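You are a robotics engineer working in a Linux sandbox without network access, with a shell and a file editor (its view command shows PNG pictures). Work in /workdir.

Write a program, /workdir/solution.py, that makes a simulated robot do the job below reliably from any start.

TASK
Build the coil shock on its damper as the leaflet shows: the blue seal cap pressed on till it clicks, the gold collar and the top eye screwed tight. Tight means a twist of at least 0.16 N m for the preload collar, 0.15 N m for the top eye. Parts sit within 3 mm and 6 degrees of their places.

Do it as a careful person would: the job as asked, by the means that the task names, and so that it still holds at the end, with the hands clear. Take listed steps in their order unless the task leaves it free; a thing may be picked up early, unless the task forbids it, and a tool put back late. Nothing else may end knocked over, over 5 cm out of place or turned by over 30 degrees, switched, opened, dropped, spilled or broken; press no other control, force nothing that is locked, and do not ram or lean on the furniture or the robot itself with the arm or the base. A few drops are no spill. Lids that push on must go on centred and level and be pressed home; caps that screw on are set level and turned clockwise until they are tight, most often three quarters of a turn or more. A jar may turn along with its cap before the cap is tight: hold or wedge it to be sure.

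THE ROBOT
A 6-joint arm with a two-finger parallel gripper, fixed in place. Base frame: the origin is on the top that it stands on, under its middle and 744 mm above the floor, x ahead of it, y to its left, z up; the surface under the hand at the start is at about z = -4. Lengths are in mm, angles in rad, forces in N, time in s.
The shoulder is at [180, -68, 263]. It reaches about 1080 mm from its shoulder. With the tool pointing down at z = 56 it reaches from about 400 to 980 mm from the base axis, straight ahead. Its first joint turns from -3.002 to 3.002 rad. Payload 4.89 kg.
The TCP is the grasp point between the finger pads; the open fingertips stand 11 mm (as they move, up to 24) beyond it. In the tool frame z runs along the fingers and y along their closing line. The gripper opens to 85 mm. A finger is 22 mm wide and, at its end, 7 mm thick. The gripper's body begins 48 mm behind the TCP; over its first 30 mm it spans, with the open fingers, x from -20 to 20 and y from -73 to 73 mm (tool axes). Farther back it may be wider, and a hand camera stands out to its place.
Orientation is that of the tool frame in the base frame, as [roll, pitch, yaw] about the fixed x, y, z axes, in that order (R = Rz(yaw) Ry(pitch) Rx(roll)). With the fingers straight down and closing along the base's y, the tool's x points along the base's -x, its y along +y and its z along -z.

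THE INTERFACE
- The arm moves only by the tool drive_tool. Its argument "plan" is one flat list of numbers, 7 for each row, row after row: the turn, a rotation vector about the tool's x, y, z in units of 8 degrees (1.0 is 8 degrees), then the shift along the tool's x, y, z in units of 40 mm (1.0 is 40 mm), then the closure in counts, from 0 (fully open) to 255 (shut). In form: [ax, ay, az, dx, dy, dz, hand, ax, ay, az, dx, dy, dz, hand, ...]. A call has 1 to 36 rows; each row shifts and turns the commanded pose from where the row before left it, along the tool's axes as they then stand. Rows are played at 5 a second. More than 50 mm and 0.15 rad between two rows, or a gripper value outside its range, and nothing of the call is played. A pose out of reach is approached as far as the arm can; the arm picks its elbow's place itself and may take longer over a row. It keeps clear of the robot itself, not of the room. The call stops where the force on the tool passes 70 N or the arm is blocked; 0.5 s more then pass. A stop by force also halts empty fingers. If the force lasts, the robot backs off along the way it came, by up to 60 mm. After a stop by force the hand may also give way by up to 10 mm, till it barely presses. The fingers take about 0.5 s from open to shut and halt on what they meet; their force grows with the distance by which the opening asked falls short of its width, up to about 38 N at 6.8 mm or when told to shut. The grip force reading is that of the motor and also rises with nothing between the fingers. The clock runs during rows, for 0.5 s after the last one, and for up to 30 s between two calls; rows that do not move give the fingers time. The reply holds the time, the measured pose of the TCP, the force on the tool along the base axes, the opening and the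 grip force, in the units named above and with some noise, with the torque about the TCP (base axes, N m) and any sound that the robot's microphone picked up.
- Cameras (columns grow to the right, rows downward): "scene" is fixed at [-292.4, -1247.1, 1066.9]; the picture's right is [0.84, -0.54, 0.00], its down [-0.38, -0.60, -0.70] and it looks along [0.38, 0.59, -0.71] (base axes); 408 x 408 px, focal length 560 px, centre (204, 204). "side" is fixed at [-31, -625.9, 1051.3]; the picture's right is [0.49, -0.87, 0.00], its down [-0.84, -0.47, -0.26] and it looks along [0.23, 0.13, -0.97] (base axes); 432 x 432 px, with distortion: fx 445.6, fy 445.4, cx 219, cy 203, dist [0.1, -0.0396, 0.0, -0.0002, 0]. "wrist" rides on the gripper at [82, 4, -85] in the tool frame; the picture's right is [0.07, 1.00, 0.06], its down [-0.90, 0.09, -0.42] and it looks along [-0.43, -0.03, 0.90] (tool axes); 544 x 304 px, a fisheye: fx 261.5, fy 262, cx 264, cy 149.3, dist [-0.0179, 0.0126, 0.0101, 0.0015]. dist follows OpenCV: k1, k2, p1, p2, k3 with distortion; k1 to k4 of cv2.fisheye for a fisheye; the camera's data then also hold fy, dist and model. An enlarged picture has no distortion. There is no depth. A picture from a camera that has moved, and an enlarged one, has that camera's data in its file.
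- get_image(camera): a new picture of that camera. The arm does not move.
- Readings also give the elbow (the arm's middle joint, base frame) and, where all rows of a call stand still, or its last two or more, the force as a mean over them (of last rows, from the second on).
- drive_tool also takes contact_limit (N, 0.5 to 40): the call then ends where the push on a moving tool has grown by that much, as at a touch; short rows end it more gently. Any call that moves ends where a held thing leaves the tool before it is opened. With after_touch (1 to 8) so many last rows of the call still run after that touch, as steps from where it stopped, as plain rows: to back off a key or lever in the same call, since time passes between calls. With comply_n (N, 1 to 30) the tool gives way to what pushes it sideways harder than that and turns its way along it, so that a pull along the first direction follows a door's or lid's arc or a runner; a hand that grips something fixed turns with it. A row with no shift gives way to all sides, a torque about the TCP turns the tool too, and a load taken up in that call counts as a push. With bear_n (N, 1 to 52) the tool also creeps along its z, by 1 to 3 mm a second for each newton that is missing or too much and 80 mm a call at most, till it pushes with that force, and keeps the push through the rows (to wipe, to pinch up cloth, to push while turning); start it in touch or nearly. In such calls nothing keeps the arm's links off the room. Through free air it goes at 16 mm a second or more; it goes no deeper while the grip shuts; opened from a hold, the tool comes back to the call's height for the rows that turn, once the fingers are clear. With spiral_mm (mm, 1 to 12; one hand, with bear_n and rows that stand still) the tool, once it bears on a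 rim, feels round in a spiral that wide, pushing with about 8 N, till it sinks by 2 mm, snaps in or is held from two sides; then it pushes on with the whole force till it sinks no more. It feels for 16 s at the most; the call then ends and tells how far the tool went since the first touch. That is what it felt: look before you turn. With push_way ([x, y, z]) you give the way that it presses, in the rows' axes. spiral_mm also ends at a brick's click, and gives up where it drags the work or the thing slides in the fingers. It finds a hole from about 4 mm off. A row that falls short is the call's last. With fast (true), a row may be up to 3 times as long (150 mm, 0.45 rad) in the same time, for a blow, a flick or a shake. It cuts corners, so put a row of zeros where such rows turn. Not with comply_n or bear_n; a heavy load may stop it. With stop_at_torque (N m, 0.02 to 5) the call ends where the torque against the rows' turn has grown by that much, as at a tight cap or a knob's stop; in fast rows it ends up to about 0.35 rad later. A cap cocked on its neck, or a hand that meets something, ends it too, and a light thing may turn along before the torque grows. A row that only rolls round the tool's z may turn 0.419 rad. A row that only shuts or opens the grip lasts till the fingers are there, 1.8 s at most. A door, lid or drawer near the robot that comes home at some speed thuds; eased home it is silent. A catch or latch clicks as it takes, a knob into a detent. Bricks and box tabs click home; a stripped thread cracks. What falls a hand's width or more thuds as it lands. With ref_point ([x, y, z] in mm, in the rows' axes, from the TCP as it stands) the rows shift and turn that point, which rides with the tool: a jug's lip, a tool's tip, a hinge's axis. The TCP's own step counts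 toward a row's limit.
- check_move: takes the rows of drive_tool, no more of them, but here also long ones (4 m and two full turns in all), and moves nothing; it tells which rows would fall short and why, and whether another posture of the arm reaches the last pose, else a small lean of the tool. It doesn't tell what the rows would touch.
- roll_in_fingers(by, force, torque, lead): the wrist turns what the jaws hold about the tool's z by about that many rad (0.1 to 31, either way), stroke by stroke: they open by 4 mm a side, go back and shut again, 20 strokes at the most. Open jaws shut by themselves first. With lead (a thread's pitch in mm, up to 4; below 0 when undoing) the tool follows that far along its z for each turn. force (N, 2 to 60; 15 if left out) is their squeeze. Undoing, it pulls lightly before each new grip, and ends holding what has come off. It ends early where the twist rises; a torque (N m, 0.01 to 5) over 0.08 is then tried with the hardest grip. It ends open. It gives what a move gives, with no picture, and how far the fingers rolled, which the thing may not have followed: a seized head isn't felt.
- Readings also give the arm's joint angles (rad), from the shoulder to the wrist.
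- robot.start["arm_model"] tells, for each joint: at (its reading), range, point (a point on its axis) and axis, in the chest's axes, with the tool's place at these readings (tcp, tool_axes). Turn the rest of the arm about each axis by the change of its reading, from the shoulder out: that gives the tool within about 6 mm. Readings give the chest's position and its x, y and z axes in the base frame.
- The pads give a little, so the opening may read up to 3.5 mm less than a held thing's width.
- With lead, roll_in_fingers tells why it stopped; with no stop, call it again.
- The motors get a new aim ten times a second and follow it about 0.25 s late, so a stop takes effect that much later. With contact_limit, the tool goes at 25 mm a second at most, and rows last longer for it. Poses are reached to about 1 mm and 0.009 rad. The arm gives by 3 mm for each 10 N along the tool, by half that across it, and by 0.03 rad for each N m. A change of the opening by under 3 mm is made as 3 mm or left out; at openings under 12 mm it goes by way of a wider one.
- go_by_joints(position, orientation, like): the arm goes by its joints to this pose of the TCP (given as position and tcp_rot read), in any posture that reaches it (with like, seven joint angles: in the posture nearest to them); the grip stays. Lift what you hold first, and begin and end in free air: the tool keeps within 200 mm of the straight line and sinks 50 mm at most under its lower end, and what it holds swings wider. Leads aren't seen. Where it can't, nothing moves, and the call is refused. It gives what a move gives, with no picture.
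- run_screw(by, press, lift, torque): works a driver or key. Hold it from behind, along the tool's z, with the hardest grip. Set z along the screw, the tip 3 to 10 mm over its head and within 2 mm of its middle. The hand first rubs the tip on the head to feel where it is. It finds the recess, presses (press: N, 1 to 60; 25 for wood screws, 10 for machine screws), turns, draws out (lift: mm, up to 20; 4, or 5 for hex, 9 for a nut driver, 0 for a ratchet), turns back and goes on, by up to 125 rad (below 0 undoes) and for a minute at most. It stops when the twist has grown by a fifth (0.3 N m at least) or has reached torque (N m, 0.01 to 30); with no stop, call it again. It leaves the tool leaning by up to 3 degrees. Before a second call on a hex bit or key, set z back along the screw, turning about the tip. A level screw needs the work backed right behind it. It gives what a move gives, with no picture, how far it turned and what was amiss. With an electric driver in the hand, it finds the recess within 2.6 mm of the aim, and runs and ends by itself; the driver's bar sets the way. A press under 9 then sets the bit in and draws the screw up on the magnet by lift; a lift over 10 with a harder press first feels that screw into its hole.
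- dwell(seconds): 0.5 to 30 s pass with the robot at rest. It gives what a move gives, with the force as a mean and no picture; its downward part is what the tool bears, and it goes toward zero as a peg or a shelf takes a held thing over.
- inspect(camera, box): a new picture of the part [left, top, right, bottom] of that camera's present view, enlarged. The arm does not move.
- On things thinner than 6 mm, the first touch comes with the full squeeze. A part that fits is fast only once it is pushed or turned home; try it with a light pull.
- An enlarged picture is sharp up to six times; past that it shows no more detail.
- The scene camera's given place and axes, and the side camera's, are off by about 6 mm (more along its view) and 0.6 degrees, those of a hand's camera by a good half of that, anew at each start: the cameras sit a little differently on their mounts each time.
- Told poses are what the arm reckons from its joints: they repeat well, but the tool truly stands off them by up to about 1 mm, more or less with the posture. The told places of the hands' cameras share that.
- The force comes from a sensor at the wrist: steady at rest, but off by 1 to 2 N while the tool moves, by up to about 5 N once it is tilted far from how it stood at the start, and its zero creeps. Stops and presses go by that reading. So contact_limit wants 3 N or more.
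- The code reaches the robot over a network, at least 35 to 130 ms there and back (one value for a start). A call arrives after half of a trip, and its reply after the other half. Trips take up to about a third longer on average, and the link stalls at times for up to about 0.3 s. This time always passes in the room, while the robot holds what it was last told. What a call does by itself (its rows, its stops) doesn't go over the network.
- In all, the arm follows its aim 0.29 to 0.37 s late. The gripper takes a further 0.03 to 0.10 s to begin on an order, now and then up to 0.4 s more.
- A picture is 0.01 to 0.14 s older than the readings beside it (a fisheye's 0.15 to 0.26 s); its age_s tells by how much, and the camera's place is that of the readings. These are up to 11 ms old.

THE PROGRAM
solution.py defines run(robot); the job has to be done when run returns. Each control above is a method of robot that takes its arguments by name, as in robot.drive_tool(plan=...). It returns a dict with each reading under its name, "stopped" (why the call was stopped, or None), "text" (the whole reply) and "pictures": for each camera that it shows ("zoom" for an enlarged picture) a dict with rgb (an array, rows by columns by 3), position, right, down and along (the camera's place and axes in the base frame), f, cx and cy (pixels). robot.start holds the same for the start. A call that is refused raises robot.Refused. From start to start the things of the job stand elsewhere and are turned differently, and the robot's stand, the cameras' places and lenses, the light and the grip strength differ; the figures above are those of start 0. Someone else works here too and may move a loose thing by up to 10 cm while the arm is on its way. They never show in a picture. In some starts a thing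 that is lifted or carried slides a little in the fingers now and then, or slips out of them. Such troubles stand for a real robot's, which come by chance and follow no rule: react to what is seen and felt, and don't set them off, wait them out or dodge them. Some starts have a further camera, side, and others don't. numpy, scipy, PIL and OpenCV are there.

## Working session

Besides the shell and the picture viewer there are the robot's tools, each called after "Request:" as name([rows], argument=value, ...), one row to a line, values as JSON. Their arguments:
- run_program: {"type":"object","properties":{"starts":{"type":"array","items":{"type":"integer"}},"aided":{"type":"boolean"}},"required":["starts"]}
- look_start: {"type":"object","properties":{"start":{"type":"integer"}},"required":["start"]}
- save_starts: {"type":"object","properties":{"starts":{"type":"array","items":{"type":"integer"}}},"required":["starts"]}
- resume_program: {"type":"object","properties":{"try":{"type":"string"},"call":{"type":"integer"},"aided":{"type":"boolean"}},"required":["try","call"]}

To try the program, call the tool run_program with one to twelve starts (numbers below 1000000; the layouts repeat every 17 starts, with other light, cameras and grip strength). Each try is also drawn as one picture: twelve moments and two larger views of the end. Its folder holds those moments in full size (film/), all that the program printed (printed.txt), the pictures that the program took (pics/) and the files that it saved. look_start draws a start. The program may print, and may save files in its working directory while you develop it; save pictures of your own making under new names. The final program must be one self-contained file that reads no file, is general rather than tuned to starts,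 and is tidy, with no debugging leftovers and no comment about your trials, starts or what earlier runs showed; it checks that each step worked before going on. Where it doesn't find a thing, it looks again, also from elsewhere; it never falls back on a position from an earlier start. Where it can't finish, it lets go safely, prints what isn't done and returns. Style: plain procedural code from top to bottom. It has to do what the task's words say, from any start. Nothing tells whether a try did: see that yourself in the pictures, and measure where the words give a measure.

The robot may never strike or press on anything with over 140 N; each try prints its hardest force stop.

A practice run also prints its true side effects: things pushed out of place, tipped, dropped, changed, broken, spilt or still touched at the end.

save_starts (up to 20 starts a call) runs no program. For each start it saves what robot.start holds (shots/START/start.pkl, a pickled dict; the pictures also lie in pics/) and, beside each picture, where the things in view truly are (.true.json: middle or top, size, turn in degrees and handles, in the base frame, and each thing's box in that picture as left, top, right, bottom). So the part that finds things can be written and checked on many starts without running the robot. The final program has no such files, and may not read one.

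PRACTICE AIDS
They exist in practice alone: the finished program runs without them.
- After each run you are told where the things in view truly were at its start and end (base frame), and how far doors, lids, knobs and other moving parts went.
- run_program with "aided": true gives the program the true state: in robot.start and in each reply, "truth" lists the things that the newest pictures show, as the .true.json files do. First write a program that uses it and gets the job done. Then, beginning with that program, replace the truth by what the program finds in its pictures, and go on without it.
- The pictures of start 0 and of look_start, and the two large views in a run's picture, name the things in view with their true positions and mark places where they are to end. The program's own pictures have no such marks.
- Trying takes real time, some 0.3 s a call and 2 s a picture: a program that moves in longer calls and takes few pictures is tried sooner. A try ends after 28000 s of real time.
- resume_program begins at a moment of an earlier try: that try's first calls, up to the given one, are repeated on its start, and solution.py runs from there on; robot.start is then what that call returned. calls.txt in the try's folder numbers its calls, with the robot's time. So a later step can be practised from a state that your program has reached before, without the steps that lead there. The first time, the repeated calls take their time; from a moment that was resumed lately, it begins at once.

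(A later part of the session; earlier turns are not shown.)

```bash
cd /workdir; cat dev/p7_build.py
```

```text
# ---------------------------------------------------------------- building

def upright(held, heading):
    """Tool axes that hold a part's axis upright."""
    axis = held.axes[:, 2]
    R = hand_axes(heading, np.arctan2(axis[0], -axis[2]))
    return turn(np.cross(R @ axis, UP)) @ R


def headings_from(job, first):
    """Headings toward the damper, beginning at an angle in degrees from the one toward the arm's base."""
    return inward(job, job.damper) + np.array(sorted(range(-120, 121, 15), key=lambda a: abs(a - first))) * DEG


def roomiest_side(job, point, height, lean, gap):
    """The angle for `headings_from` at which the longest free clockwise swing round the damper begins."""
    sides, runs = range(-105, 76, 15), [0]
    for side in sides:
        R = hand_axes(inward(job, job.damper) + side * DEG, lean)
        runs.append(runs[-1] + 1 if room(job, on_damper(job, height) - R @ point, R, gap, ON_DAMPER) > 8 else 0)
    return sides[np.argmax(runs[1:])]


def height_of(job, point):
    """Nominal height on the damper of a point of the tool frame."""
    return (job.p + job.R @ point - job.damper)[2] / job.scale


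def off_axis(job, point):
    """Distance from the damper's axis of a point of the tool frame."""
    return np.linalg.norm((job.p + job.R @ point - job.damper)[:2])


def carry_to_rod(job, part, held, side):
    """Brings a held part upright to just short of the rod's tip, where the camera sees the tip past it."""
    radius, length = job.scale * part.radius, job.scale * np.ptp(part.ends)
    for heading in headings_from(job, side):
        R = upright(held, heading)
        end = on_damper(job, part.rest) - R @ held.centre
        job.load = []
        free = room(job, end, R, job.gap + OPEN_BY, ON_DAMPER) > 8
        set_load(job, part, held)
        camera = R @ (job.mount["position"] - held.centre)
        shadow = (radius - camera @ level(heading)) * (length + 25) / (camera[2] - job.scale * part.ends[1])
        beside = on_damper(job, ROD_TOP) + 14 * UP - (radius + max(18, 7 + shadow)) * level(heading)
        if free and go_to(job, beside - R @ lower_end(job, part, held), R, [(end, R)], ["rod"]):
            return
    raise Stuck(f"there is no way to the damper with the {part.name}")


def sink(job, point, height, step, limit=3):
    """Lowers a point of the tool frame to a nominal height; false if the tool touched something first."""
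    drop = (height_of(job, point) - height) * job.scale
    return drop < 0 or shift(job, -drop * UP, step, contact_limit=limit)


def bear_down(job, force, rows, **options):
    play(job, [(job.p, job.R)] * rows, bear_n=force, push_way=(-UP @ job.R).tolist(), **options)


def lower_onto_rod(job, part, held):
    """Threads a held part onto the rod and lowers it over each ledge; true if it has got to its seat or thread."""
    R, end = upright(held, hand_heading(job)), lower_end(job, part, held)
    seat = part.rest + part.ends[0] + part.proud
    job.maybe_on = True
    trim(job, end, on_damper(job, min(ROD_TOP + 8, height_of(job, end) + 2)), R)
    for ledge in (*part.ledges, seat + 2):
        if height_of(job, end) > ledge + 2 and sink(job, end, ledge + 4, 4, 5):
            trim(job, end, on_damper(job, ledge + 2.5), R)
        for spiral, near_enough in ((0, 1.5), (2, 4), (3, 4.5), (None, 4.5)):
            if sink(job, end, ledge - 4 - part.proud / 2, 0.6) or height_of(job, end) < seat + near_enough:
                break
            if spiral is None or spiral and part is EYE:
                return False
            if spiral:
                bear_down(job, 2 * spiral, 2, spiral_mm=spiral)
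            if off_axis(job, end) > 4.5:
                return False
    return True


def let_go(job):
    """Opens the fingers and draws the hand back from the damper."""
    job.load = []
    set_gap(job, job.gap + OPEN_BY)
    shift(job, 10 * UP - 70 * job.R[:, 2])


def swing(job, angle, pitch=0.0):
    """Poses that turn the hand round the damper's axis by an angle, or by as much of it as there is room for."""
    poses = []
    for a in np.linspace(0, angle, int(abs(angle) / (0.088 if angle < 0 else 0.12)) + 2)[1:]:
        spin = turn(a * UP)
        pose = job.damper + spin @ (job.p - job.damper) + pitch * a / (2 * np.pi) * UP, spin @ job.R
        if room(job, *pose, job.gap, ON_DAMPER) < 6:
            break
        poses.append(pose)
    while poses and shortfall(job, poses):
        del poses[-2:]
    return poses


def twist(job, angle, pitch, limit):
    """Turns the gripped part clockwise; false if the torque grew by a limit on the way.

    The torque reading of a leaning hand drifts as it goes round, so that turns in short stretches.
    """
    poses = swing(job, -angle, pitch)
    rows = 36 if job.R[2, 2] < -0.99 else 6
    return all(play(job, poses[i:i + rows], stop_at_torque=limit) for i in range(0, len(poses), rows))


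def put_on(job, part, held):
    """Puts a held part on the damper. One with a thread is started on it; the eye has to stand a light pull."""
    sides = np.array([0, -45, 45, -15])
    if part.pitch:
        sides += roomiest_side(job, held.centre, part.rest, np.arccos(-held.axes[2, 2]), job.gap + OPEN_BY)
    for side in np.minimum(sides, 90):
        carry_to_rod(job, part, held, side)
        held = sight_held(job, part, held)
        if not sight_rod(job):
            follow_damper(job)
            continue
        if lower_onto_rod(job, part, held):
            if part.pitch:
                twist(job, 1.2 * np.pi, 2 * part.pitch, 0.5)
            if part is not EYE or not shift(job, 5 * UP, 0.3, contact_limit=4):
                return let_go(job)
        depth = (ROD_TOP + 15 - height_of(job, lower_end(job, part, held))) * job.scale
        if not shift(job, depth * UP, 2, contact_limit=6):
            return let_go(job)
    raise Stuck(f"the {part.name} does not go onto the damper")


def reach_in(job, point, height, lean, headings):
    """Brings a point of the tool frame onto the damper's axis, with a finger either side of it."""
    for heading in headings:
        R = hand_axes(heading, lean)
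        p = on_damper(job, height) - R @ point
        before = p + 10 * UP - 80 * R[:, 2]
        if room(job, p, R, job.gap, ON_DAMPER) > 8 and go_to(job, before, R, [(p, R)], ON_DAMPER):
            if not shift(job, p - job.p, 5, contact_limit=6):
                raise Stuck("the fingers met something at the damper")
            return trim(job, point, on_damper(job, height), R)
    raise Stuck("there is no room for the hand at the damper")


def press_home(job, part, seen, forces):
    """Presses on top of a part with a fingertip each side of the rod, harder and harder till it clicks."""
    gap = job.scale * 2 * part.shape.pieces[0][0][-1][0] + 3
    corner, top = np.array([-11, 0, tip_reach(gap)]), seen.height + part.ends[1]
    set_gap(job, gap + 16)
    reach_in(job, corner, top + 12, (40 if top > HEAD_TOP else 54) * DEG, headings_from(job, 0))
    set_gap(job, gap)
    sink(job, corner, top - 4, 1)
    for force in forces:
        bear_down(job, force, 4)
        if job.clicked:
            break
    shift(job, 20 * UP, 5)
    let_go(job)


def twist_felt(job):
    """The torque on the hand round the damper's axis, in N m."""
    force, torque = feel(job)
    return (torque + np.cross(job.p - job.damper, force) / 1000)[2]


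def wring(job, part, width):
    """Grips and turns by small steps till the part resists, then opens; gives the twist that it withstood.

    That is told by the torque that goes as the fingers open, as the reading is steady only at rest.
    """
    opening, zero = job.gap, twist_felt(job)
    set_gap(job, width - 10)
    for step in range(20):
        play(job, swing(job, -1.5 * DEG))
        loaded = twist_felt(job)
        if loaded - zero > part.tight + 0.06 or step > 2 and loaded - zero < 0.08:
            break
    set_gap(job, opening)
    return loaded - twist_felt(job)


def screw_tight(job, part, seen):
    """Screws a part that sits on its thread down till it is tight: the collar from the side, the eye from above."""
    width, lean = 2 * job.scale * part.hold[0], part.leans[0]
    opening, height = width + OPEN_BY, seen.height
    headings = headings_from(job, roomiest_side(job, np.array([-7, 0, 14]), part.rest, lean, opening))
    stroke = 1.3 * np.pi
    if part is EYE:
        across, first = np.arctan2(seen.axes[1, 1], seen.axes[0, 1]), inward(job, job.damper) - 40 * DEG
        headings, stroke = [first + (across - first) % np.pi], np.pi
        width, lean = job.scale * EYE_WIDTH, 0
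    point = pad_point(-UP @ hand_axes(0, lean), width, 6.5)
    set_gap(job, opening)
    reach_in(job, point, height, lean, headings)
    for count in range(40):
        if part is COLLAR:
            play(job, swing(job, 105 * DEG - wrap(hand_heading(job) - inward(job, job.damper))))
            height = sight_collar(job, height)
        trim(job, point, on_damper(job, height), hand_axes(hand_heading(job), lean))
        set_gap(job, width - 10)
        if not width - 6 < job.gap < width + 5:
            raise Stuck(f"the fingers missed the {part.name} on the damper")
        begun = hand_heading(job)
        resists = not twist(job, stroke, part.pitch, part.tight - 0.03)
        set_gap(job, opening)
        if resists and (height < part.rest + 3 or count > 8):
            if all(wring(job, part, width) > part.tight for _ in range(2)):
                return let_go(job)
        turned = (begun - hand_heading(job) + 0.1) % (2 * np.pi) - 0.1
        height = max(part.rest, height - part.pitch * turned / (2 * np.pi))
        if part is EYE and wrap(hand_heading(job) - first) < 0:
            play(job, swing(job, stroke))
    raise Stuck(f"the {part.name} does not get tight")


def seated(seen, height):
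    return bool(seen) and seen.height < height + 2.2 and seen.axes[2, 2] > np.cos(4.5 * DEG)


def lower_again(job, part, seen, side):
    """Takes hold of a part that has caught on the damper, and lowers it to its seat."""
    width, lean = 2 * job.scale * part.hold[0], max(part.leans[0], 32 * DEG)
    point = pad_point(-UP @ hand_axes(0, lean), width, np.clip(part.ends[1] / 2, 2.5, 11))
    set_gap(job, width + OPEN_BY + 4)
    reach_in(job, point, seen.height + part.hold[1], lean, headings_from(job, side))
    set_gap(job, width - part.squeeze)
    if not width - 6 < job.gap < width + 3:
        raise Stuck(f"the fingers missed the {part.name} on the damper")
    held = SimpleNamespace(centre=point - job.scale * part.hold[1] * UP @ job.R, axes=job.R.T)
    set_load(job, part, held)
    lower_onto_rod(job, part, held)
    let_go(job)


def settle(job, part, seen):
    """Brings a part that sits high or askew on the damper down to its seat or thread; gives its new fit."""
    for attempt in range(4):
        if not seen or part is EYE or seated(seen, part.rest + part.proud) or part is CAP and seen.height < part.rest + 6:
            break
        if attempt % 2 or part.pitch or part.ends[1] > 10 or seen.height > part.rest + 12:
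            lower_again(job, part, seen, (0, 60, -45, -15)[attempt])
        else:
            press_home(job, part, seen, [6 + 3 * attempt])
        seen = sight_on_damper(job, part)
    if not seen:
        raise Stuck(f"the {part.name} is not on the damper")
    return seen


def fasten(job, part, seen):
    """Screws or presses home a part that is on the damper, where it needs that, and checks where it sits."""
    if part.pitch:
        screw_tight(job, part, seen)
        seen = sight_on_damper(job, part)
    elif part is CAP:
        press_home(job, part, seen, (12, 20, 28, 36, 44, 52))
        if not job.clicked:
            raise Stuck("the seal cap did not click")
        seen = sight_on_damper(job, part)
    if not seated(seen, part.rest + 0.5):
        raise Stuck(f"the {part.name} is not on its seat")


def install(job, part):
    """Fetches a part, unless it is on the damper already, puts it on and fastens it."""
    seen = job.maybe_on and sight_on_damper(job, part)
    if not seen:
        job.maybe_on = False
        put_on(job, part, fetch(job, part))
        seen = sight_on_damper(job, part)
    fasten(job, part, settle(job, part, seen))
    job.done.append(part)
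    mark_damper(job, job.damper)


def free_hand(job):
    """Leaves the hand empty and in the open after a step has failed."""
    at_damper = off_axis(job, np.zeros(3)) < 35
    if job.load and not (at_damper and height_of(job, job.load[0][:3]) < ROD_TOP - 3):
        p, R = job.taken_at
        others = [(np.r_[place[:2], p[2] - BOARD], R) for place in open_places(job, PARTS[len(job.done)])]
        set_down(job, [(p, R)] + [pose for pose in others if room(job, *pose, job.gap + OPEN_BY) > 2])
        return
    if at_damper:
        let_go(job)
    elif job.reply["grasp_force"] > 3:
        set_gap(job, job.gap + OPEN_BY)
    shift(job, HOVER * UP)


def persist(job, attempts, step, *arguments):
    """Does a step; where it fails, frees the hand and starts it over. True if it got done."""
    for attempt in range(attempts + 1):
        try:
            if attempt > 0:
                free_hand(job)
            if attempt < attempts:
                step(job, *arguments)
                return True
        except (Stuck, job.robot.Refused) as trouble:
            print(f"Trouble: {trouble}.")
    return False


def run(robot):
    job = SimpleNamespace(robot=robot, arm=read_arm(robot.start), closure=0.0, load=[], done=[], clicked=False, berth=0,
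                          table=-4.0, scale=1.1, damper=np.zeros(3), leaflet=None, places={}, posts={"pegs": []})
    note(job, robot.start)
    job.mount = job.told_mount = carried(robot.start["pictures"]["wrist"], -job.R.T @ job.p, job.R.T)
    if persist(job, 3, find_damper) and persist(job, 3, survey):
        for part in PARTS:
            job.missed, job.maybe_on, job.clicked, job.berth = [], False, False, 0
            if not persist(job, 12, install, part):
                break
    left = [part.name for part in PARTS[len(job.done):]]
    print(f"Not fitted: {', '.join(left)}." if left else "The coil shock is built.")
    persist(job, 1, rise, 300)
```

```bash
cd /workdir; cat dev/p2_cam.py dev/p3_fit.py dev/p4_survey.py
```

```text
# ---------------------------------------------------------------- cameras

def project(pic, points):
    """Pixel places of points."""
    v = points - pic["position"]
    x, y, z = v @ pic["right"], v @ pic["down"], v @ pic["along"]
    if pic.get("model") == "fisheye":
        r = np.hypot(x, y) + 1e-9
        t = np.arctan2(r, z)
        gain = t * np.polyval([*pic["dist"][::-1], 1], t * t) / r
    else:
        z = np.maximum(z, 1e-3)
        k1, k2 = pic.get("dist", [0, 0])[:2]
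        gain = np.polyval([k2, k1, 1], np.minimum((x * x + y * y) / z ** 2, 1.2)) / z
    return np.stack([pic["cx"] + pic["f"] * x * gain, pic["cy"] + pic.get("fy", pic["f"]) * y * gain], -1)


def camera_axes(camera):
    return np.stack([camera["right"], camera["down"], camera["along"]], 1)


def carried(camera, p, R):
    """The camera's data after a turn R and a shift p."""
    return {**camera, "position": p + R @ camera["position"], **{k: R @ camera[k] for k in ("right", "down", "along")}}


def picture(job, point=None, half=None):
    """A picture from the hand's camera, enlarged to `half` mm round the point if that is given."""
    camera = carried(job.mount, job.p, job.R)
    if point is None:
        pic = job.robot.get_image(camera="wrist")["pictures"]["wrist"]
    else:
        size = np.array(camera["rgb"].shape[1::-1])
        reach = camera["f"] * np.arctan(half / np.linalg.norm(point - camera["position"]))
        reach = int(np.clip(reach, size[0] / 12, size[1] / 2))
        u, v = np.clip(project(camera, point), reach, size - reach).astype(int).tolist()
        pic = job.robot.inspect(camera="wrist", box=[u - reach, v - reach, u + reach, v + reach])["pictures"]["zoom"]
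    job.R = camera_axes(pic) @ camera_axes(job.told_mount).T
    job.R = Rotation.from_matrix(job.R).as_matrix()
    job.p = pic["position"] - job.R @ job.told_mount["position"]
    camera = carried(job.mount, job.p, job.R)
    return {**pic, **{k: camera[k] for k in ("position", "right", "down", "along")}, "hand": (job.p, job.R, job.gap)}


def look(job, point, half, distance, slant, avoid=(), skip=()):
    """Goes where the camera sees a point at a slant from above, from a side not in `avoid`, and takes a picture."""
    now = to_polar(job, job.p, job.R)[3]
    choices = []
    for farther, flatter, heading, sign in product((0, 60, 140), (0, 0.25, 0.5), np.arange(-150, 151, 30) * DEG, (-1, 1)):
        angle = sign * (slant + flatter)
        R = hand_axes(inward(job, point) + heading, max(angle + 14 * DEG, 0))
        ray = np.sin(angle) * level(inward(job, point) + heading) - np.cos(angle) * UP
        same = sum(max(0, unit(ray[:2]) @ unit(point[:2] - pic["position"][:2])) for pic in avoid)
        sight = np.linspace([*(point - 25 * ray), 20], [*(point - distance * ray), 5], 12)
        blocked = half < 100 and clearance(job, sight, [*skip, "unseen"]) < 0
        cost = abs(heading - now) + 0.5 * abs(heading) + farther / 30 + 10 * flatter + 6 * same + 10 * blocked - sign
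        if angle > -35 * DEG:
            choices.append((cost, point - (distance + farther) * ray - R @ job.mount["position"], R))
    for _, p, R in sorted(choices, key=lambda choice: choice[0]):
        if room(job, p, R, job.gap) > 25 and go_to(job, p, R):
            return picture(job, point, half)
    return None


def grid(centre, half, step):
    """Places on a level square round a centre."""
    ticks = np.arange(-half, half, step)
    return centre + np.stack([*np.meshgrid(ticks, ticks), np.zeros((len(ticks),) * 2)], -1)


def sample(pic, image, places):
    """The values that an image, laid out like the picture, has at places; zero outside it."""
    pixels = np.float32(project(pic, places)).reshape(-1, places.shape[-2], 2)
    return cv2.remap(image, pixels, None, cv2.INTER_LINEAR).reshape(places.shape[:-1] + image.shape[2:])


def coloured(rgb, colour):
    """Which pixels have a colour."""
    hsv = cv2.cvtColor(cv2.GaussianBlur(np.float32(rgb) / 256, None, 0.8), cv2.COLOR_RGB2HSV)
    hsv[..., 0] = (hsv[..., 0] + 60) % 360 - 60
    low, high = np.transpose(colour)
    return ((hsv >= low) & (hsv <= high)).all(2)


def standing_out(job, pic):
    """Which pixels of an enlarged picture are unlike nearly all those on a circle of 55 mm round them."""
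    if "odd" not in pic:
        red, green, blue = cv2.split(np.log(cv2.GaussianBlur(np.float32(pic["rgb"]), None, 0.8) + 12))
        tone = np.dstack([red - green, blue - green, 0.35 * green])
        radius = 55 * pic["f"] * pic["along"][2] / (job.table - pic["position"][2])
        around = [cv2.warpAffine(tone, np.c_[np.eye(2), radius * level(k * np.pi / 8)[:2]], tone.shape[1::-1],
                                 borderMode=cv2.BORDER_REPLICATE) for k in range(16)]
        pic["odd"] = sum(np.linalg.norm(tone - other, axis=2) < 0.15 for other in around) < 3
    return pic["odd"]

# ---------------------------------------------------------------- fitting shapes to edges

def nearest_edges(pic):
    """For each of eight directions and each pixel, the nearest edge pixel that faces that way."""
    if "edges" not in pic:
        image = cv2.GaussianBlur((pic["rgb"].astype(np.float32) / 255 + 0.03) ** 0.6, None, 1.4)
        dx, dy = (cv2.Sobel(image, cv2.CV_32F, *order) * 4000 for order in ((1, 0), (0, 1)))
        strongest = np.hypot(dx, dy).argmax(2)[..., None]
        dx, dy = (np.take_along_axis(d, strongest, 2)[..., 0] for d in (dx, dy))
        grain = max(np.percentile(np.hypot(dx, dy), 40), 40)
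        edges = cv2.Canny(dx.astype(np.int16), dy.astype(np.int16), 2.4 * grain, 4 * grain, L2gradient=True) > 0
        facing = np.arctan2(dy, dx)
        maps = []
        for k in range(8):
            mask = edges & (np.abs(np.cos(facing - k * np.pi / 8)) > np.cos(24 * DEG))
            mask[0, 0] = True
            labels = cv2.distanceTransformWithLabels(np.uint8(~mask), cv2.DIST_L2, 5, labelType=cv2.DIST_LABEL_PIXEL)[1]
            maps.append(np.argwhere(mask).astype(np.int16)[:, ::-1][labels - 1])
        pic["edges"] = np.array(maps)
    return pic["edges"]


def edge_offsets(pic, pixels, normals):
    """Steps from pixels to the nearest edges that face along their normals."""
    maps = nearest_edges(pic)
    k = np.round(np.arctan2(normals[:, 1], normals[:, 0]) * 8 / np.pi).astype(int) % 8
    at = np.clip(np.round(pixels), 0, np.array(maps.shape[2:0:-1]) - 1).astype(int)
    return maps[k, at[..., 1], at[..., 0]] - pixels


def trace(pic, points, tangents):
    """Pixels of points on an outline, its normals there, and which of them lie in the picture."""
    pixels = project(pic, points)
    ahead = project(pic, points + 0.1 * tangents) - pixels + 1e-9
    shown = ((pixels > 2) & (pixels < np.array(pic["rgb"].shape[1::-1]) - 3)).all(1)
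    return pixels, unit(ahead[:, ::-1] * [1, -1]), shown


def inside(shape, points):
    """Which points lie in the material of a shape."""
    hit = np.zeros(points.shape[:-1], bool)
    for tubes, origin, axes in shape.pieces:
        x, y, z = np.moveaxis((points - origin) @ axes, -1, 0)
        r = np.hypot(x, y)
        for bore, low, high, z0, z1 in tubes:
            hit |= (r > bore + 0.05) & (r < low + (high - low) * (z - z0) / (z1 - z0) - 0.05) & (z > z0) & (z < z1)
    if shape.coil:
        radius, wire, turns, heights = shape.coil
        x, y, z = np.moveaxis(points, -1, 0)
        phase = np.arctan2(y, x) / (2 * np.pi)
        nearest = phase + np.round(np.interp(z, heights, turns) - phase)
        off = z - np.interp(nearest, turns, heights, np.inf, np.inf)
        hit |= np.hypot(np.hypot(x, y) - radius, off) < wire - 0.2
    return hit


def hidden(shape, points, eye):
    """Which points a shape hides from a place, all in the shape's frame."""
    rays = points[:, None] + unit(eye - points)[:, None] * np.r_[0.3, 0.8, 1.5:24:1, 25:90:2][:, None]
    return inside(shape, rays).any(1)


def outline(shape, eye):
    """Points and tangents on the edges of a shape that can be seen from a place, all in the shape's frame."""
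    curves = [np.linspace([*a, *unit(b - a)], [*b, *unit(b - a)], 20) for a, b in np.array(shape.lines)]
    for tubes, origin, axes in shape.pieces:
        x, y, _ = (eye - origin) @ axes
        bores = [(tube[0], z) for tube in tubes for z in tube[3:] if tube[0] > 0]
        rims = {rim for _, low, high, z0, z1 in tubes for rim in ((low, z0), (high, z1))}
        own = []
        for radius, z in sorted(rims | {rim for rim in bores if bores.count(rim) == 1}):
            a = np.linspace(0, 2 * np.pi, int(24 + 2 * radius), endpoint=False)
            own.append(np.stack([radius * np.cos(a), radius * np.sin(a), z + 0 * a, -np.sin(a), np.cos(a), 0 * a], 1))
        for _, low, high, z0, z1 in tubes:
            for side in (-1, 1) if np.hypot(x, y) > 1.5 * low else ():
                out = level(np.arctan2(y, x) + side * np.arccos(low / np.hypot(x, y)))
                a, b = low * out + z0 * UP, high * out + z1 * UP
                count = int((z1 - z0) / 2 * np.hypot(x, y) / np.linalg.norm(eye - origin))
                own.append(np.linspace([*a, *unit(b - a)], [*b, *unit(b - a)], count + 2)[1:-1])
        own = np.vstack(own)
        curves.append(np.hstack([origin + own[:, :3] @ axes.T, own[:, 3:] @ axes.T]))
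    if shape.coil:
        radius, wire, turns, heights = shape.coil
        a = 2 * np.pi * np.linspace(turns[0], turns[-1], 240)
        core = np.stack([radius * np.cos(a), radius * np.sin(a), np.interp(a / (2 * np.pi), turns, heights)], 1)
        along = unit(np.gradient(core, axis=0))
        curves += [np.hstack([core + side * wire * unit(np.cross(along, eye - core)), along]) for side in (-1, 1)]
    points, tangents = np.hsplit(np.vstack(curves), 2)
    seen = ~hidden(shape, points, eye)
    return points[seen], tangents[seen]


def behind_fingers(pic, points):
    """Which points the fingers hide in a picture from the hand."""
    if "hand" not in pic:
        return np.zeros(len(points), bool)
    p, R, gap = pic["hand"]
    rays = np.linspace(points, pic["position"], 80)
    x, y, z = np.moveaxis((rays - p) @ R, -1, 0)
    back, out = tip_reach(gap) - z, np.abs(y) - gap / 2
    return ((np.abs(x) < 12) & (back > -1) & (out > -0.7) & (out < 9 + back / 3)).any(0)


def seen_outline(pic, shape, centre, axes, scale):
    """The outline of a placed shape, less what the fingers and the picture's upright `covers` hide."""
    points, tangents = outline(shape, (pic["position"] - centre) @ axes / scale)
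    points, tangents = centre + scale * points @ axes.T, tangents @ axes.T
    free = ~behind_fingers(pic, points)
    for cover, origin in pic.get("covers", ()):
        free &= ~hidden(cover, (points - origin) / scale, (pic["position"] - origin) / scale)
    return points[free], tangents[free]


def edge_step(views, pivot, freedom, blur):
    """One least-squares step that moves outlines onto edges about `blur` pixels away at most.

    views holds (picture, points, tangents). freedom is the expected size of the step's shift (3),
    turn (3) and growth (1) about the pivot. Gives the step and the share of points that have an edge.
    """
    rows, wanted, matches = [np.eye(7)], [np.zeros(7)], [[0.0]]
    for pic, points, tangents in views:
        pixels, normals, shown = trace(pic, points, tangents)
        offsets = edge_offsets(pic, pixels, normals)
        match = np.exp(-(offsets ** 2).sum(1) / (2 * blur ** 2)) * shown
        ways = [*np.eye(3), *(np.cross(axis, points - pivot) for axis in np.eye(3)), points - pivot]
        slopes = np.stack([((project(pic, points + 1e-3 * way) - pixels) * normals).sum(1) for way in ways], 1) * 1e3
        weight = np.sqrt(match) / blur
        rows.append(slopes * freedom * weight[:, None])
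        wanted.append((offsets * normals).sum(1) * weight)
        matches.append(match[shown])
    step = np.linalg.lstsq(np.vstack(rows), np.concatenate(wanted), rcond=None)[0] * freedom
    return step, np.concatenate(matches).mean()


def fit(pics, shape, centre, axes, scale, freedom, blur=10):
    """Moves a shape from a first guess till its outline lies on the pictures' edges."""
    for blur in np.r_[np.geomspace(blur, 1.8, 9), 1.8, 1.8]:
        views = [(pic, *seen_outline(pic, shape, centre, axes, scale)) for pic in pics]
        step, score = edge_step(views, centre, np.array(freedom), blur)
        centre, axes, scale = centre + step[:3], turn(step[3:6]) @ axes, scale * (1 + step[6])
    evidence = (score - 0.4) * sum(len(points) for _, points, _ in views)
    return SimpleNamespace(centre=centre, axes=axes, scale=scale, score=score, evidence=evidence)


def scan(pic, shape, centre, axes, scale, reach, ways):
    """The best of a grid of places up to `reach` mm from a guess along two ways, and its score."""
    points, tangents = seen_outline(pic, shape, centre, axes, scale)
    if len(points) < 10:
        return 0.0, centre
    points, tangents = (v[::len(v) // 90 + 1] for v in (points, tangents))
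    normals = trace(pic, points, tangents)[1]
    gain = pic["f"] / np.median((points - pic["position"]) @ pic["along"])
    ticks = np.linspace(-reach, reach, 25 if reach > 1 else 1 if reach == 0 else 5)
    shifts = np.stack(np.meshgrid(ticks, ticks), -1).reshape(-1, 2) @ ways
    offsets = edge_offsets(pic, project(pic, points + shifts[:, None]), normals)
    scores = np.exp(-(offsets ** 2).sum(2) / (2 * max(gain * reach / 14, 2.5) ** 2)).mean(1)
    return scores.max(), centre + shifts[scores.argmax()]


def locate(pics, shape, guesses, scale, reach, freedom, keep=4):
    """The best fit from the most promising of several guesses (centre, axes), searched in the first picture."""
    ways = camera_axes(pics[0]).T[:2] if freedom[2] else np.eye(3)[:2]
    starts = sorted(((*scan(pics[0], shape, centre, axes, scale, reach, ways), axes) for centre, axes in guesses),
                    key=lambda start: -start[0])
    return max((fit(pics, shape, centre, axes, scale, freedom) for _, centre, axes in starts[:keep]),
               key=lambda found: found.score)


# ---------------------------------------------------------------- finding the damper and the leaflet

def whiteness(pics):
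    """From -1 to 1 for each pixel of the pictures: how much it looks like paper."""
    papers = [cv2.morphologyEx(pic["rgb"].min(2), cv2.MORPH_CLOSE, np.ones((5, 5))) for pic in pics]
    white = max(np.percentile(paper, 98) for paper in papers)
    return [np.float32(np.clip((paper / white - 0.66) * 5, -1, 1)) for paper in papers]


def green_spots(job, pic):
    """Places in a picture that may be the damper's green stand, as (doubt, place)."""
    places = grid(job.arm.base * [1, 1, 0] + (job.table + 12) * UP, 1000, 4)
    hue, saturation, value = cv2.split(cv2.cvtColor(sample(pic, np.float32(pic["rgb"]) / 255, places), cv2.COLOR_RGB2HSV))
    on_paper = sample(pic, whiteness([pic])[0], places) > 0.7
    spots = []
    for least_hue, least_saturation in ((95, 0.16), (65, 0.08)):
        green = np.uint8((hue > least_hue) & (hue < 185) & (saturation > least_saturation) & (value > 0.1))
        green = cv2.morphologyEx(green, cv2.MORPH_OPEN, np.ones((3, 3)))
        count, labels = cv2.connectedComponents(cv2.morphologyEx(green, cv2.MORPH_CLOSE, np.ones((11, 11))))
        for label in range(1, count):
            blob = labels == label
            (u, v), sides, _ = cv2.minAreaRect(np.argwhere(blob)[:, ::-1])
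            border = (cv2.dilate(np.uint8(blob), np.ones((15, 15))) > 0) & ~blob
            doubt = np.abs(np.log(4 * (np.sort(sides) + 1) / [98, 128])).sum() + on_paper[border].mean()
            doubt += max(0, np.median(hue[blob]) - 160) / 20
            if doubt < 1.3:
                spots.append((doubt, places[int(v), int(u)] - 12 * UP))
    return spots


def overview(job, point, headings):
    """Wide pictures from high above a point, or from as near to that as the arm gets."""
    out = (point - job.arm.base) * [1, 1, 0]
    place = point - out + unit(out) * np.clip(np.linalg.norm(out), 420, 700)
    place[2] = job.table + 460
    pics = []
    for heading in headings:
        R = hand_axes(inward(job, point) + heading * DEG, 22 * DEG)
        if go_to(job, place - R @ job.mount["position"], R):
            pics.append(picture(job))
    return pics


def find_leaflet(job, pics):
    """The middle of the leaflet's lower edge and the way that it leans: a straight step from table to paper."""
    heading, distance, along = np.meshgrid(np.arange(0, 360, 2) * DEG, np.arange(110, 420, 5.0), np.arange(-420, 421, 20.0),
                                           indexing="ij")
    x, y = distance * np.cos(heading) - along * np.sin(heading), distance * np.sin(heading) + along * np.cos(heading)
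    places = job.damper + np.stack([x, y, 0 * x], -1)
    votes = [np.select([coloured(pic["rgb"], GREEN), pic["rgb"].max(2) < 50], [1, 0], white).astype(np.float32)
             for pic, white in zip(pics, whiteness(pics))]
    paper = np.clip(sum(sample(pic, vote, places) for pic, vote in zip(pics, votes)), -1, 1)
    step = np.minimum(np.minimum(paper[:, 9:-7], paper[:, 16:] + 1), -np.maximum(paper[:, 7:-9], paper[:, :-16]))
    score = uniform_filter1d(np.maximum(step, 0), int(LEAFLET_WIDTH / 20), mode="constant")
    i, j, _ = np.unravel_index(score.argmax(), score.shape)
    k = (score[i, j] + uniform_filter1d(paper[i, j + 9:j + 12].max(0), int(LEAFLET_WIDTH / 20), mode="constant")).argmax()
    return (places[i, j + 8, k, :2], level(heading[i, j, k])[:2]) if score.max() > 0.25 else None


def measure_damper(job, near):
    """Foot and scale of the damper from pictures taken round it; None if it is not there."""
    pics, rays, scale = [], [], 1.03
    for heading in inward(job, near) + np.array([0, 65, -65, 100, -100, 35, -35]) * DEG:
        R = hand_axes(heading, 60 * DEG)
        if len(pics) == 3 or not go_to(job, near + 190 * UP - 100 * level(heading), R):
            continue
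        if job.mount is job.told_mount:
            calibrate_camera(job)
        pic = picture(job, near + 140 * UP, 70)
        guesses = [(near + depth * unit(near + 140 * UP - pic["position"]), np.eye(3)) for depth in range(-30, 31, 10)]
        found = locate([pic], DAMPER, guesses, scale, 24, [3, 3, 3, 0, 0, 0, 0])
        if found.score > 0.5:
            pics.append(pic)
            rays.append(found.centre - pic["position"])
    if len(pics) < 2:
        return None
    rows = np.vstack([np.c_[np.eye(3), -ray] for ray in rays])
    *foot, stretch = np.linalg.lstsq(rows, np.concatenate([pic["position"] for pic in pics]), rcond=None)[0]
    found = fit(pics, DAMPER, np.array(foot), np.eye(3), scale * stretch, [2, 2, 2, 0, 0, 0, 0.02])
    return found if found.score > 0.4 else None


def find_stand(job, near):
    """Looks down on a place; gives the middle of the stand that is close to it, or None, and the pictures."""
    rise(job, 300)
    pics = overview(job, near, (-60, 0, 60))
    spots = [spot for pic in pics for spot in green_spots(job, pic) if np.linalg.norm(spot[1] - near) < 200]
    return min(spots, key=lambda spot: spot[0])[1] if spots else None, pics


def find_damper(job):
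    """Finds the damper and the leaflet, and with the damper the table's height and the work's scale."""
    spots = sorted((spot for pic in job.robot.start["pictures"].values() for spot in green_spots(job, pic)),
                   key=lambda spot: spot[0])
    around = [job.arm.base * [1, 1, 0] + 550 * level(bearing * DEG) for bearing in range(-90, 91, 30)]
    job.posts["unseen"] = [[0, 0, 2000, job.table + 100]]
    for guess in [place for _, place in spots[:5]] + around:
        near, pics = find_stand(job, guess)
        if near is None:
            continue
        mark_damper(job, near)
        job.leaflet = find_leaflet(job, pics) or find_leaflet(job, pics + overview(job, near, (120, -120)))
        found = job.leaflet and measure_damper(job, near)
        if found:
            job.scale, job.table = found.scale, found.centre[2]
            mark_damper(job, found.centre)
            return
    raise Stuck("the damper was not found")
```

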